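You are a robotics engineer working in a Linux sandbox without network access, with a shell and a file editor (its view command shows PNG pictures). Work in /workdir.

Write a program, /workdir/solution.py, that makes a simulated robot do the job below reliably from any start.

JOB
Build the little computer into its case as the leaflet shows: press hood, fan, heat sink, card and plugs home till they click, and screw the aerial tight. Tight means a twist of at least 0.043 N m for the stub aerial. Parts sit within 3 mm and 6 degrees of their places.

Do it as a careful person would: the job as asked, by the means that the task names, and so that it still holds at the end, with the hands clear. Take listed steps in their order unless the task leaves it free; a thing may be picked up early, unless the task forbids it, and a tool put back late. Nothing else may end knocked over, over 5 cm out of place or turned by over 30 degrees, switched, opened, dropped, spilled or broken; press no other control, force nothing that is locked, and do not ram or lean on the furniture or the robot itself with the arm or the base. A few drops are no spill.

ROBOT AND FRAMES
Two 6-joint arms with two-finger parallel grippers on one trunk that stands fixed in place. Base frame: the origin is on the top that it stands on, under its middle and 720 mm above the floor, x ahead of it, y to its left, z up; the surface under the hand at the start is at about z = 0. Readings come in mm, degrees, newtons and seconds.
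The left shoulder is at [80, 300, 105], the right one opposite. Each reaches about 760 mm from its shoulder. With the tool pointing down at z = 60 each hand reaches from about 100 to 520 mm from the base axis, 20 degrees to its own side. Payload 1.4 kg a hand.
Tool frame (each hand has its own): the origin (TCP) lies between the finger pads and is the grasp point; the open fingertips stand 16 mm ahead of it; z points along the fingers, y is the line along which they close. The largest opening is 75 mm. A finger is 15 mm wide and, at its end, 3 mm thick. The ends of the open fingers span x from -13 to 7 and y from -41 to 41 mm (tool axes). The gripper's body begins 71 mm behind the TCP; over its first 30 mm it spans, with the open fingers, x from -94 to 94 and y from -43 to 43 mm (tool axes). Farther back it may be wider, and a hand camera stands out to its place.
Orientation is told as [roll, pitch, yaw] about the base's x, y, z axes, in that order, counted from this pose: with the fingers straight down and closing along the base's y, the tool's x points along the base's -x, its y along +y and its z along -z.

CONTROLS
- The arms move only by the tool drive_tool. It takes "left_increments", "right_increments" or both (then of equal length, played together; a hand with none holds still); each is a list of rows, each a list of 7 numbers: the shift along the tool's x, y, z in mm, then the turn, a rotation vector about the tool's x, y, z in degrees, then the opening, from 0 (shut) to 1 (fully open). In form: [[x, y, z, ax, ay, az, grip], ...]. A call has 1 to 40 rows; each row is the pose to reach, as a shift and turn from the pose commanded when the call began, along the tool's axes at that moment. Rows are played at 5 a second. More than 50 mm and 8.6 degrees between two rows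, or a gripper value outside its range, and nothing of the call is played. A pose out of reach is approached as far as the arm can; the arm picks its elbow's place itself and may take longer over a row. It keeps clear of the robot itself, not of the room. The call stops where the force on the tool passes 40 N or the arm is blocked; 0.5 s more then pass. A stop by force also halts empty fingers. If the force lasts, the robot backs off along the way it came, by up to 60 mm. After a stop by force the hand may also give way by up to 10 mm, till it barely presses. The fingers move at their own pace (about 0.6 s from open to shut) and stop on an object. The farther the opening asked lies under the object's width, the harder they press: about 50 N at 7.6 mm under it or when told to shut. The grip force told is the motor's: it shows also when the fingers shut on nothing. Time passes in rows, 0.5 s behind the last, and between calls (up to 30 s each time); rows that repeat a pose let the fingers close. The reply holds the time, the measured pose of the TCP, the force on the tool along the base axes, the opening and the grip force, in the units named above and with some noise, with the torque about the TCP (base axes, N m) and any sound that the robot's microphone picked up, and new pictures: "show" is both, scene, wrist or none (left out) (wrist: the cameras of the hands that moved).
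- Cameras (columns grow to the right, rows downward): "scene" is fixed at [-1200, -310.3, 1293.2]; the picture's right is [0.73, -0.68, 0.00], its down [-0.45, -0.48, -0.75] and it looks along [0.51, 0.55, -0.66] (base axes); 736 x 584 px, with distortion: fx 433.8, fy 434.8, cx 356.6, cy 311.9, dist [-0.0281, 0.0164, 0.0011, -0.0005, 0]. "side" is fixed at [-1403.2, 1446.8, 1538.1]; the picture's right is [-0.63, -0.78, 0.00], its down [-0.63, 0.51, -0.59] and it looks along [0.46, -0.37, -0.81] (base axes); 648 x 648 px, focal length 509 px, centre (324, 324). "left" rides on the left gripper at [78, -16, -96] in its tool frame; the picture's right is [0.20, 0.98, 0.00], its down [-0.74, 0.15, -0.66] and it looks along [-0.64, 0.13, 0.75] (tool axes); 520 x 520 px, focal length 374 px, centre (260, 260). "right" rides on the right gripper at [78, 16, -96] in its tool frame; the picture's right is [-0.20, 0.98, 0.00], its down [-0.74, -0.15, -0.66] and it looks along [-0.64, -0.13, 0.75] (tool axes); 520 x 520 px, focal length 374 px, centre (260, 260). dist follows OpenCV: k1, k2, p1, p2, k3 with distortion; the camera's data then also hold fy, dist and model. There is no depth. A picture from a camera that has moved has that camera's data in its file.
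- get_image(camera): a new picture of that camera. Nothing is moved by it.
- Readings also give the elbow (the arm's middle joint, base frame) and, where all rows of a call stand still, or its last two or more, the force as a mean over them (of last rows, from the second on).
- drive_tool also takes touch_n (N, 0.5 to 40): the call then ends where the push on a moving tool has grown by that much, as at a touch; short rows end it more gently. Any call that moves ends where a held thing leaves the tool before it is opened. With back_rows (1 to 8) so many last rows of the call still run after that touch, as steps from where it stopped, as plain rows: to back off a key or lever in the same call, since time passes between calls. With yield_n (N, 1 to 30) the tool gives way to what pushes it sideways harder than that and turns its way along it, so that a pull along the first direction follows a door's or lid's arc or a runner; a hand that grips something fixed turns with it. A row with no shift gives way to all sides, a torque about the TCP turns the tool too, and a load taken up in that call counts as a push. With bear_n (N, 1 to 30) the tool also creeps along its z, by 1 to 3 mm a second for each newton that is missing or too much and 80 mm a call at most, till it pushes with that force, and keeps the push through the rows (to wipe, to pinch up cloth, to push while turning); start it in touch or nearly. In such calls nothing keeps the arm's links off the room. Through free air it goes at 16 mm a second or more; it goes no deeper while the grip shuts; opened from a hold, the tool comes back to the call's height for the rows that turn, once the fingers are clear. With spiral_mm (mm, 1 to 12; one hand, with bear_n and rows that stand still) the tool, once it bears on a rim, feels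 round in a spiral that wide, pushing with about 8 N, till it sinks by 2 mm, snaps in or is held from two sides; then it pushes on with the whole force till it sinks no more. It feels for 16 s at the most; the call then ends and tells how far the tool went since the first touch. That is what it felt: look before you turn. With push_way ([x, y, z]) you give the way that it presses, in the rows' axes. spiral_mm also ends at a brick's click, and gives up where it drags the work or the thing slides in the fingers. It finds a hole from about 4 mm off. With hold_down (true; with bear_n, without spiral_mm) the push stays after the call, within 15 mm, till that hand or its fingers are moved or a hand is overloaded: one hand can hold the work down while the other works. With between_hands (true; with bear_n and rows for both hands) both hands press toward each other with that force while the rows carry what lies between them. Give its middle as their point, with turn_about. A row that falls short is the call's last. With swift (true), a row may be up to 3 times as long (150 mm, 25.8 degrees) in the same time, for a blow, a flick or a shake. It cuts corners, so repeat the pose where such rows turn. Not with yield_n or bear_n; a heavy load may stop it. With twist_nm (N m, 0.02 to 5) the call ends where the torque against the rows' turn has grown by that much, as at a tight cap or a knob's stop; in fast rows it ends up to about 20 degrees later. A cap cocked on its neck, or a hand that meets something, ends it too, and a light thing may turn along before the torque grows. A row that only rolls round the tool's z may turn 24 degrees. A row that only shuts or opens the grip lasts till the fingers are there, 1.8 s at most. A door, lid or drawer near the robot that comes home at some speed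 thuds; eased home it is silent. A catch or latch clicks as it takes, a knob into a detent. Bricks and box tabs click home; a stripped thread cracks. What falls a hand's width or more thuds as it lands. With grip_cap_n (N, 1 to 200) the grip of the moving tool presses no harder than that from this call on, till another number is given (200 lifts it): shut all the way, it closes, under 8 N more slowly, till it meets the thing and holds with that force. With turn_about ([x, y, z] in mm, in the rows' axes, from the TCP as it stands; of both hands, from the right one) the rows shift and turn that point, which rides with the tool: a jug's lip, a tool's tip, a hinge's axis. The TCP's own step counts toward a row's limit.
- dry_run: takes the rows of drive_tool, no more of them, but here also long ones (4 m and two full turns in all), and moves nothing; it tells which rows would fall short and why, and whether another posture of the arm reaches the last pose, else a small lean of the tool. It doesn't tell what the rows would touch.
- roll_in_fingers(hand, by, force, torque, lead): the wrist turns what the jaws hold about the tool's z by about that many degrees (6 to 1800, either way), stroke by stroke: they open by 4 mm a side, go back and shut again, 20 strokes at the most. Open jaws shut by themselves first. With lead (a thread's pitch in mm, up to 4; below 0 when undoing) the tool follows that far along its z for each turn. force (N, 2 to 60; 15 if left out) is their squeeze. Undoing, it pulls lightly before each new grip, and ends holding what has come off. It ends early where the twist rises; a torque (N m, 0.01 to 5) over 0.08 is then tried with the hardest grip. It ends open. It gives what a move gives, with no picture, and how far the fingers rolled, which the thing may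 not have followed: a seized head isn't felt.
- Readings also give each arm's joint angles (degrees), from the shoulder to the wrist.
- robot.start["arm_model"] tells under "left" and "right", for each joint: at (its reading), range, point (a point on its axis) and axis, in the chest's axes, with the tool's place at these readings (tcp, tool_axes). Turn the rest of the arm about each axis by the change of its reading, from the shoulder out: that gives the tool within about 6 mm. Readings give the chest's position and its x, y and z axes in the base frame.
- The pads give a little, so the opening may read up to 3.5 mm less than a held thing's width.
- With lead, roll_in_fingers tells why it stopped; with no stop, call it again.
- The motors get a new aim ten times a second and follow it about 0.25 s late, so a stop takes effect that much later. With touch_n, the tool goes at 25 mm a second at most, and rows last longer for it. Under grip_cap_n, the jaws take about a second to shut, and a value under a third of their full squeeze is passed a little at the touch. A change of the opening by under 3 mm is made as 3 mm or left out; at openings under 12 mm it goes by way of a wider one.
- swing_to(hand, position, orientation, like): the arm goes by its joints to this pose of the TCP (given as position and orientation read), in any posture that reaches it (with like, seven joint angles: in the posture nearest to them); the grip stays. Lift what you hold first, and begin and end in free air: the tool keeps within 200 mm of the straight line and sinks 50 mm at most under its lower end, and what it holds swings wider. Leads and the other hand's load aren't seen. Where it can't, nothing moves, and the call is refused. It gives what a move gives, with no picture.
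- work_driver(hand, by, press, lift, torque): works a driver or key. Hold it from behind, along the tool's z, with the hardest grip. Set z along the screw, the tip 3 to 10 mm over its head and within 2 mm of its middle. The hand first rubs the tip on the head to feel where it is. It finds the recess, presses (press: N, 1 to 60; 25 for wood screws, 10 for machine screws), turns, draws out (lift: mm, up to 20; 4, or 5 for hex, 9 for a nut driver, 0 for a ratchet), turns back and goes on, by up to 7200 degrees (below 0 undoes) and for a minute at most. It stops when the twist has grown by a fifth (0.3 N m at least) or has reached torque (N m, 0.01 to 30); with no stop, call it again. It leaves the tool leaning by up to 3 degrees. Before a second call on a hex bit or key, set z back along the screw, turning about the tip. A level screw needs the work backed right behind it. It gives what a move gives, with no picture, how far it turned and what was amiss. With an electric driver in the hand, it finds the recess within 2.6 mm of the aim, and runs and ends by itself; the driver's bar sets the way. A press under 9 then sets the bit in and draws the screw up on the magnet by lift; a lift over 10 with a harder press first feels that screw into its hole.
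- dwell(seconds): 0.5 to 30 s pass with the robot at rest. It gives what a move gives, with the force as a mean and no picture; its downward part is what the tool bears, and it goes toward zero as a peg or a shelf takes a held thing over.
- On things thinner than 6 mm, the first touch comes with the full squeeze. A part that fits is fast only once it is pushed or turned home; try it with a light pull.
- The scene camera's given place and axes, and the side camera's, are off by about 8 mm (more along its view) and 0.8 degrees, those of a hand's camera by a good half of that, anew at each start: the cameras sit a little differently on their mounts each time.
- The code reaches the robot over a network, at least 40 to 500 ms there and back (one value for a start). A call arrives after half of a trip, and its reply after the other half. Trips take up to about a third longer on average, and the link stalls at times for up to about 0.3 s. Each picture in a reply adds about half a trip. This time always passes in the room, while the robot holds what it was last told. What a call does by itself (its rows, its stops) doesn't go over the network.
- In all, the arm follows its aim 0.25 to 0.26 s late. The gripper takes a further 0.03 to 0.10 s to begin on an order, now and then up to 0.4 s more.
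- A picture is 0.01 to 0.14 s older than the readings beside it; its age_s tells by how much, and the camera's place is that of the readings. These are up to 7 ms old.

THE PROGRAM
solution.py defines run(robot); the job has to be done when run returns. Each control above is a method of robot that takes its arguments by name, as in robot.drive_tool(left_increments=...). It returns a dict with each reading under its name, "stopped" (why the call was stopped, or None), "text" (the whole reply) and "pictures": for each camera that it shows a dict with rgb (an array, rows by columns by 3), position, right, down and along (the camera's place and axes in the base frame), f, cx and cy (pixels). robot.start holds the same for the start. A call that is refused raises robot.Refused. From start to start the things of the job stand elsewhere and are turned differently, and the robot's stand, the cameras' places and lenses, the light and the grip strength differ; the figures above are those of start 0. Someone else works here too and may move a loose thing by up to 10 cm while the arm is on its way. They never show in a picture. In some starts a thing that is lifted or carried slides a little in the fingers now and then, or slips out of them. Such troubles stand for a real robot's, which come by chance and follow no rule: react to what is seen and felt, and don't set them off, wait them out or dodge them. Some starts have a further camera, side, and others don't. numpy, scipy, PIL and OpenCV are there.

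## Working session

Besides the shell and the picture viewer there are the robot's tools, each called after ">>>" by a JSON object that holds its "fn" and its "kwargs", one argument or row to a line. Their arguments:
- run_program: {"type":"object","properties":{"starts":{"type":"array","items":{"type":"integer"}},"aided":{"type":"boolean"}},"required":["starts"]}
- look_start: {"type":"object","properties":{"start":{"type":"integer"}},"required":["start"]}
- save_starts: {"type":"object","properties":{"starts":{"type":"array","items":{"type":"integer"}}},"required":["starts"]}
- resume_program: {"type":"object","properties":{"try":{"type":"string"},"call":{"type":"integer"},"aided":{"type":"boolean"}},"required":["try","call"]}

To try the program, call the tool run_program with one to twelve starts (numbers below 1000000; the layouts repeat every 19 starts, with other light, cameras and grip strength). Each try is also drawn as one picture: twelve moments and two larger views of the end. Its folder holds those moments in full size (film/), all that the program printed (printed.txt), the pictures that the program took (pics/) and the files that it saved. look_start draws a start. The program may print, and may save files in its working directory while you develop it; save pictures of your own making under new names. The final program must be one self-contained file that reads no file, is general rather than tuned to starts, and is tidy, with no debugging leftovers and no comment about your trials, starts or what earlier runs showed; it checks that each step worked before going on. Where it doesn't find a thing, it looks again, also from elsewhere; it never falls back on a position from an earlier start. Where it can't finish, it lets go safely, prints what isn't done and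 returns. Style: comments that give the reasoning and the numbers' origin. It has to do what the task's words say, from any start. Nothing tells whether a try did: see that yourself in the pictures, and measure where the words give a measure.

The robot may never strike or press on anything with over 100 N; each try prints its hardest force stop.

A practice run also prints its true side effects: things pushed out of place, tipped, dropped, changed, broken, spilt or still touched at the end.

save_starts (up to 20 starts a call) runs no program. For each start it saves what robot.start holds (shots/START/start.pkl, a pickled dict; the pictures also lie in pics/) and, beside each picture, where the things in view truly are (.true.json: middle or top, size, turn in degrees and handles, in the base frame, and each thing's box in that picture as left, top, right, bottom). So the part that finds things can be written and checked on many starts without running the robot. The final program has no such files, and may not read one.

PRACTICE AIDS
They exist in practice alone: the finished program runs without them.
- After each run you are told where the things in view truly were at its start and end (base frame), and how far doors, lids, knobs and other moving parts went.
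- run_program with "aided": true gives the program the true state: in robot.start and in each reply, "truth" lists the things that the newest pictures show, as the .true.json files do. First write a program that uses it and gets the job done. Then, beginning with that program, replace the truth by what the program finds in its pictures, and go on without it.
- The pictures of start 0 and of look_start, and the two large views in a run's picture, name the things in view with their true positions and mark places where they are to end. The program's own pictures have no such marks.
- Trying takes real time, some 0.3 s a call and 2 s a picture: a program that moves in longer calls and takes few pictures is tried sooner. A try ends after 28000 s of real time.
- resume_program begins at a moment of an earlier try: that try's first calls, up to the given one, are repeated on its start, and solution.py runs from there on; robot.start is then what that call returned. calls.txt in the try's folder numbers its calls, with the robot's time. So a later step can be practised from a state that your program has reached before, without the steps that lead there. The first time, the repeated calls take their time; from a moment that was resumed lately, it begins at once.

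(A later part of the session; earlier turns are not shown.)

```bash
cd /workdir; cat src/p3_arm.py
```

```text
# ---------------------------------------------------------------------------------------------
# An arm as its motors read it.

class Arm:
    JOINTS = [0, 1, 3, 4, 5, 6]  # the third of the seven that are listed does not move
    # Friction stops each joint this far short of its aim. The amount repeats well, so a joint
    # that always arrives from the same side, aimed that much beyond, lands within 0.1 degrees.
    LAG = np.array([0.38, 0.95, 0.75, 0.58, 0.75, 0.6])
    # The sides to arrive from: those of a hand that sinks; the first and fifth cancel sideways.
    ARRIVE = np.array([1, 1, 1, -1, 1, 1])
    RUN_UP = np.array([0.7, 1.1, 1.1, 1.1, 1.0, 0.9])  # longer than a joint's jerk as it breaks loose
    JERK = 0.3  # a joint that breaks loose jumps about this far: smaller moves are left out
    STIFFNESS = np.array([1.4, 1.4, 1.4, 0.175, 0.175, 0.175])  # N m a degree, from lag and force readings

    def __init__(self, robot, side):
        self.robot, self.side = robot, side
        model, chest = robot.start["arm_model"][side], robot.start["chest position"]
        self.zero = np.array(model["at"])[self.JOINTS]
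        self.points = np.array(model["point"])[self.JOINTS] + chest
        self.axes = unit(np.array(model["axis"])[self.JOINTS])
        self.limits = np.array(model["range"], float)[self.JOINTS].T
        # Leaning back further or folding tighter, the arm would meet its own stand; at 12 degrees
        # the elbow is straight, and near that small moves of the tool need large ones of the joints.
        self.limits[0, 1], self.limits[:, 2], self.limits[1, 3] = -55, (22, 158), 86.5
        self.tool_at_zero = frame(np.transpose(model["tool_axes"]), np.add(model["tcp"], chest))
        self.clicks = 0
        self.read(robot.start)
        self.aim, self.doubt, self.grip = self.tool, 1.0, min(self.opening / WIDEST, 1)
        self.surprise = np.zeros(6)  #D

    def chain(self, joints):
        """The tool's pose, and a point and the axis of each joint."""
        m, points, axes = np.eye(4), [], []
        for point, axis, angle in zip(self.points, self.axes, joints - self.zero):
            points.append(carry(m, point))
            axes.append(m[:3, :3] @ axis)
            link = pose(turn=axis * angle)
            link[:3, 3] = point - link[:3, :3] @ point
            m = m @ link
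        return m @ self.tool_at_zero, np.array(points), np.array(axes)

    def forward(self, joints):
        return self.chain(joints)[0]

    def guess(self, goal):
        """Joint angles that point the arm at a pose, with the elbow up."""
        reach = goal[:2, 3] - self.points[0, :2]
        bearing, yaw = np.degrees(np.arctan2([reach[1], -goal[0, 1]], [reach[0], goal[1, 1]]))
        return np.array([bearing, 0, 0, 0, 0, wrap(bearing - yaw)]) * self.axes[0, 2] + (0, 20, 90, 70, 90, 0)

    def solve(self, goal, seed=None, margin=None):
        """Joint angles for a pose, or None. With a margin they keep so far inside their
        limits, and the tool leans as much as that needs."""
        joints, weights = np.array(self.guess(goal) if seed is None else seed, float), np.array([1, 1, 1, 0.5, 0.5, 0.5])
        for _ in range(25):
            tool, points, axes = self.chain(joints)
            error = weights * (np.kron(np.eye(2), tool[:3, :3]) @ diff(tool, goal))
            slopes = weights[:, None] * np.c_[np.radians(np.cross(axes, tool[:3, 3] - points)), axes].T
            held, allowed = np.zeros(6), np.zeros(6)
            for _ in range(1 if margin is None else 3):
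                move = np.linalg.solve(slopes.T @ slopes + np.diag(0.002 + held), slopes.T @ error + held * allowed)
                move *= 25 / max(np.abs(move).max(), 25)
                if margin is not None:
                    clipped = np.clip(joints + move, self.limits[0] + margin, self.limits[1] - margin) - joints
                    over = np.abs(clipped - move) > 1e-6
                    held[over], allowed[over] = 1e4, clipped[over]
            joints += move
            if np.abs(move).max() < 0.01:
                return joints if norm(error[:3]) < (0.1 if margin is None else 5) else None
        return None

    def slack(self, joints):
        """How far the joints stay from their limits, their lag allowed for."""
        return -np.inf if joints is None else (np.minimum(joints - self.limits[0], self.limits[1] - joints) - self.LAG).min()

    def read(self, reply):
        self.reply = reply
        self.clicks += any(line.startswith("heard") and ("snap" in line or "click" in line) for line in reply["text"].splitlines())
        roll, pitch, yaw = reply[self.side + "_orientation"]
        turned = flat(yaw=yaw) @ pose(turn=(0, pitch, 0)) @ pose(turn=(roll, 0, 0))
        self.tool = pose(reply[self.side + "_position"]) @ turned @ DOWN
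        listed = np.array(reply[self.side + "_joint angles"])[self.JOINTS]
        solved = self.solve(self.tool, listed)  # the pose is told more finely than the angles
        self.joints = listed if solved is None else solved
        self.opening = reply[self.side + "_opening"]

    def push(self):
        """The upward force on the tool; friction alone shows as up to 4 N."""
        return self.reply[self.side + "_ft_force"][2]

    def aimed(self):
        joints = self.solve(self.aim, self.joints)
        return self.joints if joints is None else joints

    def rows(self, poses):
        rows = [np.zeros(6)]
        for goal in poses:
            row = diff(self.aim, goal)
            # Beyond half a turn, the rotation vector must go on growing and not flip round.
            row[3:] = min(row[3:], row[3:] - 360 * unit(row[3:]), key=lambda turn: norm(turn - rows[-1][3:]))
            rows.append(row)
        return {self.side + "_increments": [row.tolist() + [self.grip] for row in rows[1:]]}

    def passes(self, poses):
        """Asks the arm whether it could play these poses, clear of its stops and of the robot itself."""
        some = poses[::-int(np.ceil(len(poses) / 40))][::-1]
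        try:
            return "fall short" not in self.robot.dry_run(**self.rows(some))["text"]
        except self.robot.Refused:
            return False

    def drive(self, poses, grip=None, **options):
        """Plays the poses as rows; tells whether all were played. Rows count from the pose last
        commanded, which is not told, so it is kept in aim, and guessed anew after any stop."""
        if any(goal is not self.aim for goal in poses) and not self.passes(poses):
            print("   DRY", self.robot.dry)  #D
            raise Trouble(f"the {self.side} arm would fall short")
        self.grip = self.grip if grip is None else float(np.clip(grip, 0, 1))
        show = options.pop("show", "none")
        for first in range(0, len(poses), 40):
            part = poses[first:first + 40]
            options["show"] = show if first + 40 >= len(poses) else "none"
            try:
                self.read(self.robot.drive_tool(**self.rows(part), **options))
            except self.robot.Refused as refusal:
                raise Trouble(f"a move was refused: {refusal}") from refusal
            self.aim = part[-1]
            if self.reply["stopped"] or "out of reach" in self.reply["text"]:
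                self.aim, self.doubt = self.tool, 1.0
                return False
        return True

    def steady(self):
        """Makes the aim certain again: a swing sets it, even one to where the tool already is."""
        place = {key: self.reply[f"{self.side}_{key}"] for key in ("position", "orientation")}
        try:
            tool = self.tool
            self.read(self.robot.swing_to(hand=self.side, like=self.reply[self.side + "_joint angles"], **place))
            self.aim, self.doubt = tool, 0.1
        except self.robot.Refused:
            self.doubt = 1.0

    def between(self, start, end, stride, turn):
        count = 1
        while True:
            way = np.linspace(start, end, count + 1)
            tools = [self.forward(joints) for joints in way]
            steps = np.array([diff(a, b) for a, b in zip(tools, tools[1:])])
            excess = max(norm(steps[:, :3]).max() / stride, norm(steps[:, 3:]).max() / turn)
            if excess <= 1:
                return list(way[1:])
            count = max(count + 1, int(count * excess))

    def through(self, stops, stride=45, turn=8.2):
        """Joint angles from the first stop through the others, that move the tool by at most
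        stride mm and turn degrees each (a row may have 50 and 8.6)."""
        return [joints for start, end in zip(stops, stops[1:]) for joints in self.between(start, end, stride, turn)]

    def follow(self, way, exact=False, **options):
        """Plays joint angles through free air. Where the joints end, less the lag that their
        last motion leaves, shows what was really commanded. That is averaged into aim: each
        ending scatters by 0.15 degrees, and the lag changes by 0.3 over 30 degrees of travel."""
        expected = self.joints
        for joints in way:
            expected = np.clip(expected, joints - self.LAG, joints + self.LAG)
        doubt = self.doubt + min(norm(way[-1] - self.joints) / 100, 0.4) ** 2 + 0.003
        if not self.drive([self.forward(joints) for joints in way], **options):
            return False
        gain = 0 if self.push() > 6 else doubt / (doubt + (0.15 if exact else 0.5) ** 2)
        self.surprise = self.joints - expected  #D
        self.aim, self.doubt = self.forward(way[-1] + gain * (self.joints - expected)), doubt * (1 - gain)
        return True

    def leading(self, way):
        """Rows for a way that starts where the joints are. Each joint is aimed ahead by its lag from
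        the first row on, so that all of them start together."""
        moves = np.diff(way, axis=0)
        ahead = self.LAG * np.clip(3 * moves / (np.abs(moves).mean(0) + 1e-9), -1, 1)
        return np.where(np.abs(moves).sum(0) > self.JERK, way[1:] + ahead, way[0])

    def rates(self, joints, point):
        """How a point of the tool moves with each joint, in mm a degree."""
        tool, points, axes = self.chain(joints)
        return np.radians(np.cross(axes, carry(tool, point) - points))

    def load(self, joints, point, force):
        """How far beyond these angles to aim, for the joints' springs to press straight down with
        this force at a point of the tool. (An aim that only lies deeper would tilt the soft wrist.)"""
        return -force * np.degrees(self.rates(joints, point)[:, 2]) / 1000 / self.STIFFNESS

    def swing(self, joints, point, drop):
        """The joint angles after the shoulder alone has lowered a point of the tool by drop."""
        return joints - np.eye(6)[1] * drop / self.rates(joints, point)[1, 2]

    def landing(self, joints, point):
        """The rows that bring every joint to its angle from the usual side. Some run-ups are
        lengthened, so that the given point of the tool comes straight down."""
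        sideways = (self.ARRIVE[:, None] * self.rates(joints, point))[:, :2].T
        longer = nnls(np.r_[sideways, np.diag([0.5, 9, 9, 0.3, 0.3, 9])], np.r_[-sideways @ self.RUN_UP, np.zeros(6)])[0]
        run_up = self.ARRIVE * (self.RUN_UP + longer)
        rows = [-run_up - self.ARRIVE * self.LAG] * 2 + [self.ARRIVE * self.LAG - left * run_up for left in (0.85, 0.4, 0, 0)]
        return list(np.clip(joints + rows, self.limits[0] + 2, self.limits[1] - 2))


# ---------------------------------------------------------------------------------------------
# What is known: a tree of frames with one covariance over all of them (an error-state Kalman
# filter). A part hangs from the table, a hand or another part; a camera from its hand.

class Belief:
    # What a joint's gear gives under the hand's weight, in degrees for each mm of its lever.
    SAG = np.array([0, 0.0009, 0.0009, 0.006, 0.006, 0])
    BIAS = np.array([1.2, 1.2, 1.2, 1.5, 1.5, 2.5])  # the readings' lasting errors
    STRAY = np.array([0.12, 0.12, 0.12, 0.2, 0.2, 0.2])  # and those that change with the posture

    def __init__(self, arms):
        self.arms, self.slots, self.cov = arms, {}, np.zeros((0, 0))
        self.parent, self.local, self.errors, self.posture = {}, {}, {}, {}
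        for side, arm in arms.items():
            self.put(side + " foot", "table", pose(arm.points[0]), (4, 4, 2, 0.5, 0.5, 0.5))
            camera = arm.robot.start["pictures"][side]
            mount = inv(arm.tool) @ frame(np.c_[camera["right"], camera["down"], camera["along"]], camera["position"])
            self.put(side + " eye", side, mount, (2.5, 2.5, 5.5, 0.35, 0.35, 0.35))
            for kind, spread in (("bias", self.BIAS), ("stray", self.STRAY)):
                self.renew((side, kind), spread)
                self.errors[side, kind] = np.zeros(6)
            self.posture[side] = arm.joints

    def renew(self, key, spread):
        if key not in self.slots:
            self.slots[key] = slice(len(self.cov), len(self.cov) + 6)
            self.cov = np.pad(self.cov, (0, 6))
        self.cov[self.slots[key]] = self.cov[:, self.slots[key]] = 0
        self.loosen(key, spread)

    def loosen(self, key, spread):
        """Adds doubt: six standard deviations, or a covariance."""
        self.cov[self.slots[key], self.slots[key]] += np.diag(np.square(spread)) if np.ndim(spread) == 1 else spread

    def put(self, name, parent, local, spread):
        self.parent[name], self.local[name] = parent, local
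        self.renew(name, spread)

    def attach(self, name, parent):
        """Hangs a frame from another parent, where it is."""
        local, slopes = self.relative(parent, name)
        change = np.eye(len(self.cov))
        change[self.slots[name]] = slopes
        self.parent[name], self.local[name], self.cov = parent, local, change @ self.cov @ change.T

    def offsets(self, side, joints):
        tool, points, axes = self.arms[side].chain(joints)
        levers = (np.cross(carry(tool, np.array([-35, 0, -100])) - points, (0, 0, -1)) * axes).sum(1)
        return self.errors[side, "bias"] + self.errors[side, "stray"] + self.SAG * levers

    def stand(self, side):
        return self.local[side + " foot"] @ pose(-self.arms[side].points[0])

    def tool_at(self, side, joints):
        """Where the tool truly is when the joints read so."""
        return self.stand(side) @ self.arms[side].forward(joints + self.offsets(side, joints))

    def joints_for(self, side, goal, seed=None, margin=None):
        """What the joints must read for the tool to be truly at the goal, or None."""
        arm, goal = self.arms[side], inv(self.stand(side)) @ goal
        joints = arm.solve(goal, seed)
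        if margin is None:
            return None if joints is None else joints - self.offsets(side, joints - self.offsets(side, joints))
        near = seed if joints is None else joints
        return arm.solve(goal @ inv(arm.forward(near + self.offsets(side, near))) @ arm.forward(near), seed, margin)

    def where(self, name):
        if name == "table":
            return np.eye(4)
        if name in self.arms:
            return self.tool_at(name, self.arms[name].joints)
        return self.where(self.parent[name]) @ self.local[name]

    def slopes(self, name):
        """How the frame moves, in the table's axes, with each number of the state."""
        if name == "table":
            return np.zeros((6, len(self.cov)))
        if name in self.arms:
            out, (_, points, axes) = self.slopes(name + " foot"), self.arms[name].chain(self.arms[name].joints)
            out[:, self.slots[name, "bias"]] = out[:, self.slots[name, "stray"]] = np.c_[np.radians(np.cross(points, axes)), axes].T
        else:
            out = self.slopes(self.parent[name])
            out[:, self.slots[name]] = adjoint(self.where(name))
        return out

    def relative(self, a, b):
        """The pose of b in a, and how it moves with the state."""
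        at = self.where(b)
        return inv(self.where(a)) @ at, adjoint(inv(at)) @ (self.slopes(b) - self.slopes(a))

    def moved(self, side):
        """The passing errors fade over some 40 degrees of motion, and new ones come."""
        joints, key = self.arms[side].joints, (side, "stray")
        kept = np.exp(-norm(joints - self.posture[side]) / 40 - 0.02)
        self.errors[key] *= kept
        self.cov[self.slots[key]] *= kept
        self.cov[:, self.slots[key]] *= kept
        self.loosen(key, self.STRAY * np.sqrt(1 - kept ** 2))
        self.posture[side] = joints

    def learn(self, eye, name, fit, floor):
        """Takes in a fit. No fit is better than the shape's sizes are: floor is its least covariance."""
        at, slopes = self.relative(eye, name)
        soften = np.linalg.inv(np.eye(6) + fit.info @ floor)
        info, evidence = soften @ fit.info, soften @ (fit.info @ diff(at, fit.at) + fit.pull)
        gain = self.cov @ slopes.T @ np.linalg.inv(np.eye(6) + info @ slopes @ self.cov @ slopes.T)
        change = gain @ evidence
        self.cov -= gain @ info @ slopes @ self.cov
        self.cov = (self.cov + self.cov.T) / 2
        for key, slot in self.slots.items():
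            if key in self.local:
                self.local[key] = self.local[key] @ step(change[slot])
            else:
                self.errors[key] += change[slot]
        for side, arm in self.arms.items():
            # The wrist's pitch cannot be aimed over 86.5 degrees, and may stick where it truly is at 88.
            arm.limits[1, 3] = min(86.5, 88 - self.errors[side, "bias"][3])
```

```bash
cd /workdir; cat src/p0_head.py src/p1_shapes.py
```

```text
"""Build the little computer into its case, in the leaflet's order.

The arms' readings are off by millimetres and degrees, far more than the parts' chamfers allow.
So everything is done by sight: edge models of the parts are fitted to the hand cameras' pictures,
and one Kalman filter turns these fits into the places of the parts and the errors of the arms.
A part is lined up over its place in one picture with that place, pressed home, and looked at again.
Lengths are in mm and angles in degrees throughout.
"""
import functools
import itertools
from dataclasses import dataclass

import cv2
import numpy as np
from scipy.optimize import minimize, nnls

cv2.setNumThreads(1)


class Trouble(Exception):
    """A step that did not work; the message says what was seen or felt."""


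class Slid(Trouble):
    """A part has turned in the fingers, so the plan for it no longer holds."""


class Missing(Trouble):
    """A thing is not where it was, and has to be looked for."""


class Lost(Trouble):
    """A thing has been looked for everywhere, in vain."""


# ---------------------------------------------------------------------------------------------
# Rigid motions, as 4 x 4 matrices. A small one is also a 6-vector: shift, then rotation vector.

def pose(shift=(0, 0, 0), turn=(0, 0, 0)):
    m = np.eye(4)
    m[:3, :3] = cv2.Rodrigues(np.radians(np.array(turn, float)))[0]
    m[:3, 3] = shift
    return m


def frame(axes, origin):
    """A pose from axes (as columns) that were told with rounding."""
    u, _, v = np.linalg.svd(axes)
    m = pose(origin)
    m[:3, :3] = u @ v
    return m


def flat(x=0.0, y=0.0, z=0.0, yaw=0.0):
    return pose((x, y, z), (0, 0, yaw))


def about(point, turn):
    return pose(point, turn) @ pose(-point)


def inv(m):
    out = np.eye(4)
    out[:3, :3] = m[:3, :3].T
    out[:3, 3] = -m[:3, :3].T @ m[:3, 3]
    return out


def step(d):
    return pose(d[:3], d[3:])


def diff(a, b):
    """The 6-vector d, in the axes of a, with a @ step(d) = b."""
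    m = inv(a) @ b
    return np.concatenate([m[:3, 3], np.degrees(cv2.Rodrigues(m[:3, :3])[0].ravel())])


def adjoint(m):
    """Carries a small motion from the frame m into the frame that m is given in."""
    out = np.zeros((6, 6))
    out[:3, :3] = out[3:, 3:] = m[:3, :3]
    out[:3, 3:] = np.radians(np.cross(m[:3, 3], m[:3, :3].T).T)
    return out


def carry(m, points):
    return points @ m[:3, :3].T + m[:3, 3]


def norm(v):
    return np.linalg.norm(v, axis=-1)


def unit(v):
    return v / np.maximum(norm(v), 1e-12)[..., None]


def wrap(angle):
    return (angle + 180) % 360 - 180


def tilt_of(m):
    return np.degrees(np.arccos(np.clip(m[2, 2], -1, 1)))


def raised(tool, rise, slant=False):
    """The tool so much higher: straight over where it is, or with slant back along its fingers."""
    return pose(rise * tool[:3, 2] / min(tool[2, 2], -0.5) if slant else (0, 0, rise)) @ tool


DOWN = pose(turn=(0, 180, 0))  # the tool at roll, pitch and yaw 0
WIDEST = 75.0  # the opening at grip 1


# ---------------------------------------------------------------------------------------------
# Shapes: edges to look for, and convex solids that hide edges and stand in the hand's way.

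CORNERS = ((1, 1), (-1, 1), (-1, -1), (1, -1))


def oblong(width, depth, radius=0.0):
    """A rectangle's outline, anticlockwise, with rounded corners if there is a radius."""
    if not radius:
        return np.multiply(CORNERS, (width / 2, depth / 2))
    arcs = np.pi / 2 * (np.arange(4)[:, None] + np.linspace(0, 1, 4))
    centres = oblong(width - 2 * radius, depth - 2 * radius)[:, None]
    return (centres + radius * np.stack([np.cos(arcs), np.sin(arcs)], -1)).reshape(-1, 2)


def circle(diameter, sides=16, turn=0.0):
    angles = np.radians(turn + 360 * np.arange(sides) / sides)
    return diameter / 2 * np.c_[np.cos(angles), np.sin(angles)]


def level(outline, at, z):
    return np.c_[outline + at, np.full(len(outline), z)]


class Shape:
    def __init__(self):
        self.edges, self.solids = [], []

    def edge(self, start, end, face, other_face, weight=1.0):
        columns = np.broadcast_arrays(*map(np.atleast_2d, (start, end, face, other_face)))
        self.edges.append(np.c_[np.hstack(columns), np.full(len(columns[0]), weight)])

    def hull(self, rings, foot=True, head=True, solid=True, edges=True, hollow=False, weight=1.0):
        """A convex body through a stack of rings, or with hollow a hole of that form."""
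        after = [np.roll(ring, -1, 0) for ring in rings]
        sides = [unit(np.cross(after[i + 1] - rings[i], rings[i + 1] - after[i])) for i in range(len(rings) - 1)]
        bottom, top = (unit(np.cross(rings[i], after[i]).sum(0)) for i in (0, -1))
        faces = [-bottom] + [-side if hollow else side for side in sides] + [top]
        if edges:
            for i in range(not foot, len(rings) - (not head)):
                self.edge(rings[i], after[i], faces[i], faces[i + 1], weight)
        if edges and not hollow:
            for low, high, side in zip(rings, rings[1:], sides):
                self.edge(low, high, side, np.roll(side, 1, 0), weight)
        if solid and not hollow:
            points, normals = np.concatenate(rings), np.concatenate(sides + [[-bottom, top]])
            middle = (points.max(0) + points.min(0)) / 2
            self.solids.append((normals, (points @ normals.T).max(0), middle, norm(points - middle).max()))
        return self

    def loft(self, at, levels, **how):
        return self.hull([level(outline, at, z) for z, outline in levels], **how)

    def prism(self, at, outline, low, high, **how):
        return self.loft(at, [(low, outline), (high, outline)], **how)

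    def turned(self, at, profile, **how):
        return self.loft(at, [(z, circle(diameter)) for z, diameter in profile], **how)

    def mark(self, at, outline, z, weight=1.0, up=1):
        """An outline that shows on a face that looks up or down: print, or the mouth of a hole."""
        ring = level(outline, at, z)
        self.edge(ring, np.roll(ring, -1, 0), (0, 0, up), (0, 0, 0), weight)
        return self

    def done(self, spacing=1.0):
        """Cuts the edges into samples."""
        edges = np.concatenate(self.edges)
        lengths = norm(edges[:, 3:6] - edges[:, :3])
        counts = np.maximum(np.round(lengths / spacing), 1).astype(int)
        part = np.concatenate([(np.arange(n) + 0.5) / n for n in counts])
        start, end, self.face, self.other_face, weight = np.split(np.repeat(edges, counts, 0), [3, 6, 9, 12], 1)
        self.points, self.way = start + (end - start) * part[:, None], unit(end - start)
        self.length, self.weight = np.repeat(lengths / counts, counts), weight[:, 0]
        # A crease of 45 degrees or more shows by itself, a softer one only on the outline.
        self.sharp = (self.face * self.other_face).sum(1) < 0.72
        self.low, self.high = self.points.min(0), self.points.max(0)
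        self.middle, self.radius = (self.low + self.high) / 2, norm(self.high - self.low) / 2
        # One sample for each 4 mm cube is enough to tell how near two shapes come.
        self.sparse = self.points[np.unique(np.round(self.points / 4), axis=0, return_index=True)[1]]
        return self

    def heights(self, at):
        """The lowest and the highest z of the shape at this pose."""
        z = self.points @ at[2, :3] + at[2, 3]
        return z.min(), z.max()

    def resting(self, at):
        """The same attitude, with the shape's middle over the origin and its lowest point on the table."""
        return pose(-np.r_[carry(at, self.middle)[:2], self.heights(at)[0]]) @ at

    def settled(self, at):
        """The pose into which the shape tips from this one on the bare table, as its middle sinks."""
        def tipped(turn):
            return flat(*carry(at, self.middle)[:2]) @ self.resting(pose(turn=(*turn, 0)) @ at)

        first = {"initial_simplex": circle(4, 3), "xatol": 0.05}
        return tipped(minimize(lambda turn: carry(tipped(turn), self.middle)[2], (0, 0), method="Nelder-Mead", options=first).x)

    def hides(self, eye, points, grow=-0.08):
        """Which of the points lie behind or inside a solid, seen from the eye."""
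        hidden = np.zeros(len(points), bool)
        rays = points - eye
        ranges = norm(rays)
        for normals, offsets, middle, radius in self.solids:
            along = rays @ (middle - eye) / ranges
            near = ((middle - eye) ** 2).sum() - along ** 2 < (radius + 1 + grow) ** 2
            k = np.flatnonzero(near & ~hidden & (along - radius < ranges))
            if len(k):
                rate = rays[k] @ normals.T + 1e-12
                cut = (offsets + grow - normals @ eye) / rate
                hidden[k] = np.where(rate < 0, cut, 0).max(1) < np.minimum(np.where(rate > 0, cut, 1).min(1), 1)
        return hidden

    def distance(self, points, most):
        """How near the points come to a solid (never too much), counted up to most."""
        for normals, offsets, middle, radius in self.solids:
            near = points[norm(points - middle) < radius + most]
            if len(near):
                most = min(most, (near @ normals.T - offsets).max(1).min())
        return most


def gap(a, at_a, b, at_b, most):
    """The room between two placed shapes, counted up to most."""
    b_in_a = inv(at_a) @ at_b
    if norm(carry(b_in_a, b.middle) - a.middle) > a.radius + b.radius + most:
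        return most
    return b.distance(carry(inv(b_in_a), a.sparse), a.distance(carry(b_in_a, b.sparse), most))


# The sizes below were measured in close pictures from several sides, to about 0.1 mm. Each part's
# origin is under its middle; put together, all have the base's axes, with its FRONT mark at -y.

def base_shape():
    s = Shape().prism((0, 0), oblong(149.1, 99.6, 7.4), 2.7, 10)
    s.prism((3.4, 0), oblong(57, 30), 10, 15.9, foot=False)
    for a, b in CORNERS:
        s.turned((39 * a, 23.5 * b), [(10, 7.8), (15.9, 7.8)])
        s.turned((39 * a, 23.5 * b), [(15.9, 3.9), (21.2, 3.9), (23, 1.7)], foot=False)
    for a in (1, -1):
        s.turned((53 * a, 16 * a), [(10, 6), (15.6, 6), (19, 2.6)])
        s.mark((26.3 * a, 0), np.array([[0, -45.7], [4, -35], [-4, -35]]), 10, weight=2)
    return s.done()


def board_shape():
    s = Shape().prism((0, 0), oblong(88, 56, 2.1), 0, 1.9)
    for a, b in CORNERS:
        s.mark((39 * a, 23.5 * b), circle(5), 1.9)
    s.loft((-18, -8), [(1.9, oblong(13.8, 13.8)), (4.8, oblong(13.8, 13.8)), (6, oblong(12.2, 12.2))])
    s.loft((-14, 19), [(1.9, oblong(27.9, 3.3)), (7, oblong(27.9, 3.3)), (8, oblong(27, 1.6))])
    for y in (0, -17):
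        s.prism((22.05, y), oblong(16, 8.7), 1.9, 15.3)
    s.prism((26, 18), circle(8.8, 6, 30), 1.9, 8.7)
    s.turned((26, 18), [(8.7, 5), (15.2, 5), (16.9, 3.1)], foot=False)
    s.turned((3.1, -20.9), [(1.9, 5.8), (9.6, 5.8)])
    s.prism((-39.9, 0), oblong(7.7, 9.8), 1.9, 5.4)
    s.prism((3.9, -2.1), oblong(8.2, 11.8), 1.9, 3.2, foot=False)
    return s.done()


def sink_shape():
    """A plate with 25 fins; the inner ones stand in each other's shade, and show only their tops."""
    s = Shape().prism((0, 0), oblong(22, 22), 0, 6, head=False).mark((0, 0), oblong(14.4, 14.4), 0, up=-1)
    for at in itertools.product(4.8 * np.arange(-2, 3), repeat=2):
        s.prism(at, oblong(3, 3), 6, 18, foot=False, edges=max(np.abs(at)) > 9, weight=0.5).mark(at, oblong(3, 3), 18, 0.5)
    return s.done()


def card_shape():
    s = Shape().prism((0, 0), oblong(33, 7.9), 0, 8).prism((0, 0), oblong(33, 2), 8, 24.8)
    for x in (-8.1, 8.1):
        s.prism((x, 0), oblong(9.9, 4.7), 11.9, 20.8)
    return s.mark((0, 0), oblong(28.4, 3.8), 0, up=-1).done(0.7)


def hood_shape():
    s = Shape().prism((0, 0), oblong(117.7, 58.7, 3), 35.2, 37.8, solid=False)
    s.prism((24, 0), oblong(28, 51), 35.2, 37.8, hollow=True)
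    for at, size in (((-24, 0), (68, 58.7)), ((48, 0), (20, 58.7)), ((24, 27.4), (30, 3.8)), ((24, -27.4), (30, 3.8))):
        s.prism(at, oblong(*size), 35.2, 37.8, edges=False)  # the roof round the window
    s.mark((-18, -8), circle(25, 32), 37.8)
    for a, b in CORNERS:
        s.turned((-18 + 13 * a, -8 + 13 * b), [(37.8, 2.9), (43, 2.9), (43.8, 1.4)])
    for a in (1, -1):
        s.prism((57.2 * a, 0), oblong(3.6, 58.2), 9.5, 35.2, foot=False)
        s.prism((53.1 * a, 0), oblong(12, 58.5), 0, 9.5)
    return s.done()


def fan_shape():
    s = Shape().prism((0, 0), oblong(34, 34, 2), 0, 14.9, solid=False)
    s.prism((0, 0), oblong(34, 34, 2), 0, 13.4, edges=False)
    for a, b in CORNERS:
        s.mark((13 * a, 13 * b), circle(3.8), 14.9)
    return s.mark((0, 0), circle(21.5, 32), 14.9).mark((0, 0), circle(9.9, 24), 13.5).done()


def aerial_shape():
    s = Shape().turned((0, 0), [(0, 10.6), (8, 10.6)])
    for profile in ([(8, 10.8), (50.6, 10.8)], [(50.6, 10.8), (57, 7.8)], [(57, 7.8), (90, 6.3), (92, 4.4)]):
        s.turned((0, 0), profile, foot=False)
    return s.done()


def plug_shape(height):
    """A metal end, a body with edges rounded by 2 mm, and a dark band that stands a little proud."""
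    arc = [(2 * np.sin(a), oblong(14 + 4 * np.cos(a), 4.35 + 4 * np.cos(a), 2 * np.cos(a) + 0.05)) for a in np.radians([0, 30, 60, 90])]
    s = Shape().prism((0, 0), oblong(12, 4.5), 0, 10.6, weight=0.5)
    s.loft((0, 0), [(12.5 - z, outline) for z, outline in arc[::-1]] + [(height - 2 + z, outline) for z, outline in arc])
    return s.prism((0, 0), oblong(18.4, 8.75, 2), height - 11.2, height - 9.6, solid=False, weight=0.6).done()


def holder_shape():
    s = Shape().prism((0, 0), oblong(110, 80), 0, 11.8)
    for x in (-28, 28):
        s.prism((x, -20), oblong(21.7, 14.3), 11.8, 22)
    return s.done()


@functools.lru_cache(40)
def hand_shape(opening):
    """The fingers at this opening, with their carriages and the gripper's body behind them."""
    def section(z, side):
        back = (16 - z) / 72
        inner, outer = 3.6 * back - 0.35, np.interp(-z, [-16, 11, 56], [2.84, 7.3, 25.3])
        front, rear = 4.8 + 1.24 * back, -7.8 - 62.6 * back
        ring = np.array([[front, inner, z], [front, outer, z], [rear, inner + 2, z], [rear, inner, z]])
        ring[:, 1] = side * (ring[:, 1] + opening / 2)
        return ring[::side]

    s = Shape()
    for side in (1, -1):
        s.hull([section(-11, side), section(16, side)], foot=False)
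        s.hull([section(-56, side), section(-11, side)], edges=False)
        low, high = section(-50, side), section(-11, side)
        faces = unit(np.cross(np.roll(high, -1, 0) - low, high - np.roll(low, -1, 0)))
        s.edge(low, high, faces, np.roll(faces, 1, 0))
    # Weight 0: the carriages, the body and the camera only hide things and take up room.
    s.prism((-39, 0), oblong(110, opening + 76), -75, -50, weight=0)
    s.prism((-39, 0), oblong(110, 100), -190, -75, weight=0)
    s.hull([level(oblong(size, 70), (58 + size / 2, 0), z) for z, size in ((-125, 42), (-98, 42), (-73, 22))], solid=False, weight=0)
    return s.done(1.5)
```

```bash
cd /workdir; cat src/p5_find.py src/p5z_seek.py
```

```text
# ---------------------------------------------------------------------------------------------
# Finding things. Colours are given as Picture.tint gives them: a mean, and how widely it varies.

TABLE = (0, 0, 0), (0.06, 0.08, 0.7)
GREY = (-0.12, 0.29, -0.3), (0.07, 0.1, 0.45)
DARK = (-0.12, 0.27, -0.6), (0.12, 0.15, 0.6)
YELLOW = (-0.05, -0.4, 0.3), (0.1, 0.25, 0.5)
PURPLE = (0.06, 0.48, -0.3), (0.12, 0.13, 0.5)
TEAL = (-0.78, 0.27, 0), (0.25, 0.11, 0.7)
COPPER = (0.38, -0.1, -0.1), (0.18, 0.15, 0.6)
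ORANGE = (0.55, -0.37, -0.1), (0.17, 0.23, 0.6)
GREEN = (-0.62, -0.08, -0.3), (0.28, 0.22, 0.7)
RED = (0.97, 0.08, -0.3), (0.23, 0.23, 0.7)
WOOD = (0.15, -0.06, 0), (0.07, 0.09, 0.5)
WHITE = (-0.1, 0.22, 0.85), (0.08, 0.12, 0.4)
COLOURS = {"board": [PURPLE], "heat sink": [COPPER], "card": [GREEN, DARK], "hood": [TEAL],
           "fan": [ORANGE, DARK], "aerial": [DARK], "receiver": [WHITE], "stick": [RED]}


def dots(xs, ys):
    return np.array(list(itertools.product(xs, ys)), float)


def rim(width, depth):
    return np.delete(dots((-width / 2, 0, width / 2), (-depth / 2, 0, depth / 2)), 4, 0)


# How each thing looks from above: a colour, a height, and where at that height it shows.
PATTERNS = {
    "base": ((GREY, 10, rim(134, 84)), (YELLOW, 10, dots((-26.3, 26.3), [-38.5])), (TABLE, 0, rim(175, 125))),
    "holder": ((RED, 66, dots((-33, -23), [-20])), (WOOD, 12, rim(92, 62)), (TABLE, 0, rim(135, 105))),
    "board": ((PURPLE, 2, rim(74, 46)), (TABLE, 0, rim(108, 76))),
    "heat sink": ((COPPER, 16, dots((-6, 0, 6), (-6, 0, 6))), (TABLE, 6, circle(56, 8))),
    "card": ((GREEN, 23, dots((-12, -4, 4, 12), [0])), (DARK, 10, dots((-8, 8), [0])),
             (TABLE, 12, dots((-28, 28), [0])), (TABLE, 12, dots((-10, 10), (-20, 20)))),
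    "hood": ((TEAL, 38, np.r_[dots((-50, 3, 50), (-22, 0, 22)), dots((-35, -18), [18])]), (TABLE, 25, rim(150, 100))),
    "fan": ((ORANGE, 13, circle(9, 4)), (DARK, 15, rim(27, 27)), (TABLE, 6, circle(70, 8))),
}


class Finder(Cell):
    GRID = 2.5    # of the search for a pattern
    FOUND = 0.3   # the least merit of a sighting; other things and the leaflet's drawings stay under it
    # Postures that look down from about 380 mm. The hand hides a third of each picture, so they
    # overlap well; a second round looks from elsewhere. A wall may stand beside the table, so they
    # keep within 150 mm of the shoulder's side, and the outer ones serve only work that lies out there.
    ROUNDS = ([(45, -20, 105, 75, 50, 90), (22, -20, 105, 75, 50, 100), (0, -20, 105, 82, 50, 90), (-15, -20, 105, 82, 70, 90),
               (-15, -30, 112, 82, 70, 110), (60, -20, 105, 82, 130, -110), (30, -30, 112, 82, 110, -110)],
              [(30, -20, 105, 75, 50, 110), (0, -20, 105, 75, 50, 110), (-15, -20, 105, 75, 70, 110),
               (75, -20, 105, 82, 130, -90), (45, -20, 105, 82, 130, -90), (15, -20, 105, 82, 115, -90)])
    OUTER = [(turn, -20, 105, 75, 55, 90) for turn in (-45, -75, -105)]

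    def __init__(self, robot):
        super().__init__(robot)
        self.merits = dict.fromkeys(PARTS, 0.0)  # of each thing's best sighting; 0 while it is to be found

    def hosts(self, name):
        """What the part stands on, from the table up."""
        parent = self.belief.parent.get(name, "holder" if name in IN_HOLDER else "table")
        return self.hosts(parent) + [parent] if parent in PARTS else []

    def root(self, name):
        return (self.hosts(name) + [name])[0]

    def match_pattern(self, side, picture, name):
        """How well a thing's pattern fits somewhere on the table (0 to 1), and where."""
        eye = self.belief.where(side + " eye")
        centre = eye[:2, 3] - eye[:2, 2] * eye[2, 3] / eye[2, 2]
        steps, pad = self.GRID * np.arange(-170, 171), 46
        places = centre + np.stack(np.meshgrid(steps, steps, indexing="ij"), -1)
        size, layers, best = len(steps) - 2 * pad, [], (0.0, None)
        for colour, height, points in PATTERNS[name]:
            seen = carry(inv(eye), np.dstack([places, np.full(places.shape[:2], height)]))
            layers.append((picture.sample(picture.likeness(colour), picture.project(seen)) * picture.inside(seen), points))
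        for yaw in range(0, 360 // len(PARTS[name].turns), 10):
            total = 1
            for layer, points in layers:
                shifts = np.round(points @ flat(yaw=yaw)[:2, :2].T / self.GRID).astype(int) + pad
                total = total * sum(layer[i:i + size, j:j + size] for i, j in shifts) / len(points)
            i, j = np.unravel_index(total.argmax(), total.shape)
            if total[i, j] > best[0]:
                best = total[i, j], flat(*places[i + pad, j + pad], 0, yaw)
        return best[0] ** (1 / len(layers)), best[1]

    def sight(self, side, picture, name):
        """Looks for a thing anywhere in the picture, by colour first and then by its edges."""
        belief, shape, eye = self.belief, PARTS[name].shape, side + " eye"
        likeness, guess = self.match_pattern(side, picture, name)
        if likeness < 0.45:
            return
        # The guess lies on the right ray whatever the camera's error: only distance and tilt are in doubt.
        table, slopes = belief.relative(eye, "table")
        slopes, at = adjoint(inv(guess)) @ slopes, table @ guess
        doubt, ray = np.diag(slopes @ belief.cov @ slopes.T), np.r_[unit(inv(at)[:3, 3]), 0, 0, 0]
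        cov = np.diag([16, 16, 0.1, doubt[3], doubt[4], (300 / shape.radius) ** 2]) + 1.5 * doubt[2] * np.outer(ray, ray)
        others = self.hiders(side, name)[-1:] + [(PARTS[rider].shape, at @ belief.relative(name, rider)[0], 3)
                                                for rider in self.known() if name in self.hosts(rider)]
        turns = HALVES if name in ("hood", "board") else (0,)  # their patterns hardly tell their ends apart
        fit = max((picture.search(shape, at @ flat(yaw=turn), cov, others) for turn in turns), key=lambda fit: fit.score)
        merit, same = likeness * fit.score, False
        print(f"   sight {name} {likeness:.2f} {fit.score:.2f}", (belief.where(eye) @ fit.at)[:3, 3].round())  #D
        if merit < self.FOUND:
            return
        if self.merits[name]:
            seen = min((fit.at @ flat(yaw=turn) for turn in PARTS[name].turns), key=lambda m: abs(diff(table @ belief.where(name), m)[5]))
            apart = diff(table @ belief.where(name), seen)
            same = norm(apart[:2]) < 12 + 3.5 * np.sqrt(doubt[0] + doubt[1]) and abs(apart[5]) < 20
        if same:
            fit = picture.fit(shape, seen, seen, cov, others, (1, 0.8))
        elif merit > self.merits[name]:
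            self.stand_on_table(name, inv(table) @ fit.at, 60)
        else:
            return
        belief.learn(eye, name, fit, 2 * self.floor_of(name, fit.at))
        self.merits[name] = max(self.merits[name], merit)

    def stand_on_table(self, name, at, doubt):
        yaw = np.degrees(np.arctan2(at[1, 0], at[0, 0]))
        self.belief.put(name, "table", flat(*at[:2, 3], 0, yaw), (doubt, doubt, 0.3, 0.15, 0.15, doubt / 2))
        self.fallen.pop(name, None)
        for plug, place in IN_HOLDER.items():
            if name == "holder" and plug not in self.belief.parent:
                self.belief.put(plug, "holder", flat(*place), (0.5, 0.5, 0.3, 0.7, 0.7, 1.5))

    def wanted(self):
        """The things that stand upright on the table by themselves, or may do so."""
        loose = [name for name in PATTERNS if self.belief.parent.get(name, "table") == "table"]
        return [name for name in loose if name not in self.fallen or not self.merits[name]]

    def span(self, beyond):
        """The y so far beyond the outermost things. Only near them is there sure to be table; a wall has its colour too."""
        ys = [self.belief.where(name)[1, 3] for name in self.known()]
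        return min(ys) - beyond, max(ys) + beyond

    def sweep(self, side, postures):
        """Looks for the things from each posture; returns what map_clutter needs of each view."""
        views = []
        self.park(OTHER[side])
        for joints in np.array(postures, float):
            self.travel(side, joints, grip=0, show="wrist")
            picture = self.picture(side)
            self.robot.note("survey", side=side)  #D
            views.append((side, self.arms[side].joints, Lens(self.arms[side].reply["pictures"][side]), picture.bare()))
            for name in self.wanted():
                self.sight(side, picture, name)
        return views

    def survey(self):
        """Sweeps both hand cameras over the table, to find the things and the room between them."""
        views = []
        self.merits = {name: min(merit, self.FOUND) for name, merit in self.merits.items()}
        for postures in self.ROUNDS:
            views += self.sweep("left", postures) + self.sweep("right", postures)
            aside = self.belief.where("base")[1, 3] if self.merits["base"] else 0
            if abs(aside) > 200:
                views += self.sweep("left" if aside > 0 else "right", self.OUTER)
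            if all(self.merits[name] for name in self.wanted()):
                break
        self.map_clutter(views)

    def map_clutter(self, views):
        """Wherever no view shows bare table and no known thing stands, something else does. It is
        taken to rise from its rim as steeply as the leaflets on their stands."""
        floor = np.dstack([self.MAP, np.zeros(self.MAP.shape[:2])])
        votes = np.zeros(self.MAP.shape[:2])
        for side, joints, lens, mask in views:
            mount, on_hand = self.belief.local[side + " eye"], carry(inv(self.belief.tool_at(side, joints)), floor)
            seen = carry(inv(mount), on_hand)
            in_view = lens.inside(seen)
            in_view[in_view] = ~hand_shape(0).hides(mount[:3, 3], on_hand[in_view], 4)
            # Each thing hides some table behind it, so a view of bare table counts for more.
            votes += in_view * (3.0 * lens.sample(mask, lens.project(seen), cv2.INTER_NEAREST) - 1)
        bare = np.uint8(votes > 0)
        for name in self.known():
            outline = cv2.convexHull(np.int32(np.transpose(self.cells(carry(self.belief.where(name), PARTS[name].shape.sparse))[::-1])))
            cv2.fillConvexPoly(bare, outline, 1)
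            cv2.polylines(bare, [outline], True, 1, 5)
        covered = cv2.morphologyEx(1 - bare, cv2.MORPH_OPEN, np.ones((2, 2)))
        # The leaflets stand well ahead and face the robot: all along their sides they rise with x from their foot.
        rows = np.arange(len(covered))[:, None]
        foot = np.maximum.accumulate(np.where(cv2.morphologyEx(covered, cv2.MORPH_OPEN, np.ones((25, 25))), 0, rows))
        depth = 5 * np.maximum(cv2.distanceTransform(covered, cv2.DIST_L2, 3), (rows - foot) * (self.MAP[foot, 0, 0] > 250))
        self.clutter = np.where(covered, np.minimum(20 + 1.3 * depth, 200), -np.inf)


# ---------------------------------------------------------------------------------------------
# Finding a part that has fallen: it may lie any way up, or lean on something.

class Search:
    """One picture, searched for a part in any pose. Poses are to the camera."""

    def __init__(self, picture, eye, part, others):
        self.picture, self.eye, self.part, self.shape, self.others = picture, eye, part, part.shape, others
        self.colours = [picture.likeness(colour) for colour in COLOURS[part.name]]

    def hidden(self, points, things):
        return np.any([shape.hides(inv(at)[:3, 3], carry(inv(at), points), 2) for shape, at, _ in things], 0)

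    def weight(self, at, pixels):
        """What a match of the edges is worth: more for long edges with the right colours between them,
        less for a pose in the air or in the table, and little for one behind or inside another thing."""
        inner = carry(at, 0.4 * self.shape.middle + 0.6 * self.shape.sparse)
        tints = np.concatenate([self.picture.sample(colour, self.picture.project(inner)[None]) for colour in self.colours])
        tint = min(tints.max(0).mean() + 0.1, 0.6) * (1 + tints.max(1).min()) / 2
        grounded = np.interp(self.shape.heights(self.eye @ at)[0], (-25, -5, 5, 50), (0.5, 1, 1, 0.7))
        hidden = self.hidden(carry(at, self.shape.middle[None]), self.others[:-1]).any()
        return np.sqrt(pixels) * tint * grounded * (0.3 if hidden else 1)

    def evidence(self, fit):
        return (fit.score - 0.3) * self.weight(fit.at, fit.pixels) if fit.score else 0.0

    def rate(self, at, reach):
        k = self.picture.visible(self.shape, at, self.others)
        votes, at = self.picture.slide(self.shape, at, np.diag([1, 1, 1, 1e-6, 1e-6, 1e-6]), k, reach, 80)
        return votes * self.weight(at, self.picture.lines(self.shape, at, k)[3].sum()), at

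    def patches(self):
        """The places up to 330 mm away, on the table or on a known thing, that show one of the part's colours."""
        pixels, half = dots(*(range(10, size - 5, 10) for size in self.picture.size)), min(self.shape.high - self.shape.low) / 2
        rays = np.c_[(pixels - self.picture.centre) / self.picture.focal, np.ones(len(pixels))]
        points = rays * ((half - self.eye[2, 3]) / np.minimum(rays @ self.eye[2, :3], -0.2))[:, None]
        likeness = self.picture.sample(cv2.blur(np.max(self.colours, 0), (15, 15)), pixels[None])[0]
        likeness *= (norm(points) < 330) & ~self.hidden(points, self.others[-1:])
        while likeness.max() > 0.4:
            near = norm(points - points[likeness.argmax()]) < max(self.shape.radius, 25)
            nearer = np.outer(np.arange(1, 0.6, -0.02), np.average(points, 0, likeness * near))
            yield carry(self.eye, nearer[self.hidden(nearer, self.others).argmin()]) - (0, 0, half)
            likeness *= ~near

    def lying(self):
        """The part flat on the table on each of its faces, at yaws that move its ends by about 5 mm."""
        distinct, stride = 360 // len(self.part.turns), min(int(300 / self.shape.radius), 12)
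        faces = [(pose(turn=(tilt, 0, 0)), distinct) for tilt in (0, 180)]
        faces += [(pose(turn=(90, 0, 0)) @ flat(yaw=roll), 360) for roll in range(0, distinct, 90)]
        return [flat(yaw=yaw) @ self.shape.resting(face) for face, yaws in faces for yaw in range(0, yaws, stride)]

    def leaders(self, rated, count):
        """The best few poses that differ from each other."""
        kept, middle = [], pose(self.shape.middle)
        for merit, at in sorted(rated, key=lambda pair: -pair[0]):
            if len(kept) < count and all((norm(diff(other @ middle, at @ middle).reshape(2, 3)) > (6, 12)).any() for _, other in kept):
                kept.append((merit, at))
        return kept

    def best(self):
        """Slides each flat pose over each patch; the best are tilted in ever finer steps, and then fitted."""
        lying, turns = self.lying(), [unit(np.array(turn)) for turn in itertools.product((-1, 0, 1), repeat=3) if any(turn)]
        rated = [self.rate(inv(self.eye) @ pose(place) @ at, int(15 + self.shape.radius)) for place in self.patches() for at in lying]
        for angle, count in ((14, 8), (10, 6), (5, 5), (2.5, 4)):
            rated = self.leaders(rated, count)
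            for _, at in list(rated):
                middle = carry(at, self.shape.middle)
                moves = [about(middle, angle * turn) for turn in turns] + [pose(middle * s) for s in (-0.05, 0.05)]
                rated += [self.rate(move @ at, 8) for move in moves]
        fits = [self.near(at, 2, 5) for _, at in self.leaders(rated, 4)]
        self.fits = sorted(fits + [NO_FIT], key=lambda fit: -self.evidence(fit))  #D
        return max(fits, key=self.evidence, default=NO_FIT)

    def near(self, at, shift, turn):
        """The best fit within about so many mm and degrees of a pose."""
        ray, to_origin = np.r_[unit(inv(at)[:3, 3] - self.shape.middle), 0, 0, 0], adjoint(pose(self.shape.middle))
        cov = np.diag(np.repeat([shift ** 2, turn ** 2], 3)) + 36 * np.outer(ray, ray)
        return self.picture.search(self.shape, at, to_origin @ cov @ to_origin.T, self.others)


class Seeker(Finder):
    SIGN = 2.3  # the least evidence that is worth a second look; true sightings give 2.7 to 12

    def __init__(self, robot):
        super().__init__(robot)
        self.missed = set()  # the things that have been missed before

    def middle_of(self, name):
        return carry(self.belief.where(name), PARTS[name].shape.middle)

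    def lay(self, name, at):
        """Takes a part to lie at about this pose. One with nothing beside it to lean on must lie
        flat on the table, which tells its distance far better than its size in a picture does."""
        shape = PARTS[name].shape
        low, bed = shape.heights(at)[0], shape.settled(at)
        alone = all(gap(shape, bed, *other, 3) >= 3 for other in self.obstacles([name]))
        self.fallen[name] = low > (12 if alone else 6) or norm(diff(at, bed)[3:]) > (25 if alone else 7)
        at = flat(z=0 if low > 6 else -low) @ at if self.fallen[name] else bed
        if PARTS[name].turns == ROUND:  # with its x level, as the fingers must close
            at = at @ flat(yaw=np.degrees(np.arctan2(-at[2, 0], at[2, 1])))
        self.belief.put(name, "table", at, np.zeros(6))
        self.belief.loosen(name, self.on_table(name, (8, 8, 6 if low > 6 else 2.5, 6, 6, 6) if self.fallen[name] else (8, 8, 0.3, 0.5, 0.5, 6)))

    def fall(self, name):
        """Notes that a part has got away from where it was."""
        self.lay(name, flat(*self.middle_of(name)[:2]) @ PARTS[name].shape.resting(pose(turn=(90, 0, 0))))
        self.merits[name] = 0.0

    def lose(self, name, why=None):
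        """Notes that a thing has to be looked for. A part that is missed again may have been knocked over."""
        name = self.root(name)
        if name in self.missed and name in COLOURS:
            self.fall(name)
        self.missed.add(name)
        self.merits[name] = 0.0
        return Missing(why or f"the {name} is not where it was")

    def peer(self, point, turn):
        """Brings a hand to look at a point, turned so far from the way its arm points. Returns which, or None."""
        outward = {side: point[:2] - arm.points[0, :2] for side, arm in self.arms.items()}
        for side, height, lean in itertools.product(sorted(outward, key=lambda side: norm(outward[side])), (110, 160), (0, 15, 30, -15, 45)):
            bearing = np.degrees(np.arctan2(*outward[side][::-1]))
            try:
                joints = self.reach(side, flat(*point[:2], 0, bearing) @ pose(turn=(0, -lean, 0)) @ flat(z=height, yaw=turn) @ DOWN, 2, 3)
                if joints[1] < -35 or not self.is_free(side, [joints], 40, True):  # folded further back, the arm is cramped
                    continue
                self.park(OTHER[side])
                stops = self.route(side, joints)
            except Trouble:
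                continue
            self.play(side, stops, [joints] * 2, grip=1, show="wrist")
            return side
        return None

    def examine(self, name, point, turn):
        """Searches a view of this point, and any sign of the part from two more sides: one view may
        mistake its ends. Returns the pose that all views bear out best, after the sum of their evidence."""
        searches, guesses = [], []
        for aside in (turn, 65, -65):
            side = self.peer(point, aside)
            if side:
                search = Search(self.picture(side), self.belief.where(side + " eye"), PARTS[name], self.hiders(side, name))
                fit = search.best()
                self.robot.spotted(search, fit)  #D
                searches.append(search)
                if search.evidence(fit) > self.SIGN:
                    guesses.append(search.eye @ fit.at)
            if not guesses:
                return 0.0, None
            point = carry(guesses[0], PARTS[name].shape.middle)
        sums = [sum(search.evidence(search.near(inv(search.eye) @ at, 4, 4)) for search in searches) * 3 / max(len(searches), 2) for at in guesses]
        print("  examined", np.round(sums, 1), [(carry(at, PARTS[name].shape.middle).round(), round(tilt_of(at))) for at in guesses])  #D
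        return max(sums), guesses[np.argmax(sums)]

    def seek(self, name, turn):
        """Looks for a part from close by, in rings round its last place; a fall takes it up to 250 mm."""
        last, (right, left), best = self.middle_of(name)[:2], self.span(100), (0.0, None)
        rings = np.clip(last + np.r_[circle(220, 6, turn), circle(440, 12, turn)], (100, right), (480, left))
        for i, point in enumerate([last, *rings]):
            best = max(best, self.examine(name, point, turn), key=lambda found: found[0])
            # Clear evidence ends the search at once; weaker must stay the best for a while.
            if best[0] > max(10.5 - 0.4 * i, 3.2 * self.SIGN):
                break
        else:
            return
        self.lay(name, best[1])
        for aside in (65, -65):
            side = self.peer(self.middle_of(name), aside)
            if side:
                self.look(side, name)
        self.merits[name], at = self.FOUND, self.belief.where(name)
        print("FOUND", name, self.middle_of(name).round(), round(tilt_of(at)), PARTS[name].shape.heights(at)[0].round(1), self.robot.truth(name))  #D
        if tilt_of(at) < 4 and not self.fallen[name]:
            self.stand_on_table(name, at, 5)

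    def locate(self, name):
        """Looks for the part and the base while one of them is missing: by turns all over the
        table and round the part's last place. A fallen part is most likely there."""
        for attempt in range(6):
            missing = [thing for thing in ("base", self.root(name)) if not self.merits[thing] and thing not in self.held.values()]
            if not missing:
                return
            if attempt == 5:
                raise Lost(f"the {missing[0]} is nowhere to be seen")
            if missing == [name] and name in self.known() and (name not in PATTERNS or (name in self.fallen) != attempt % 2):
                self.seek(name, (0, 30, -30)[attempt % 3])
            else:
                self.survey()
```

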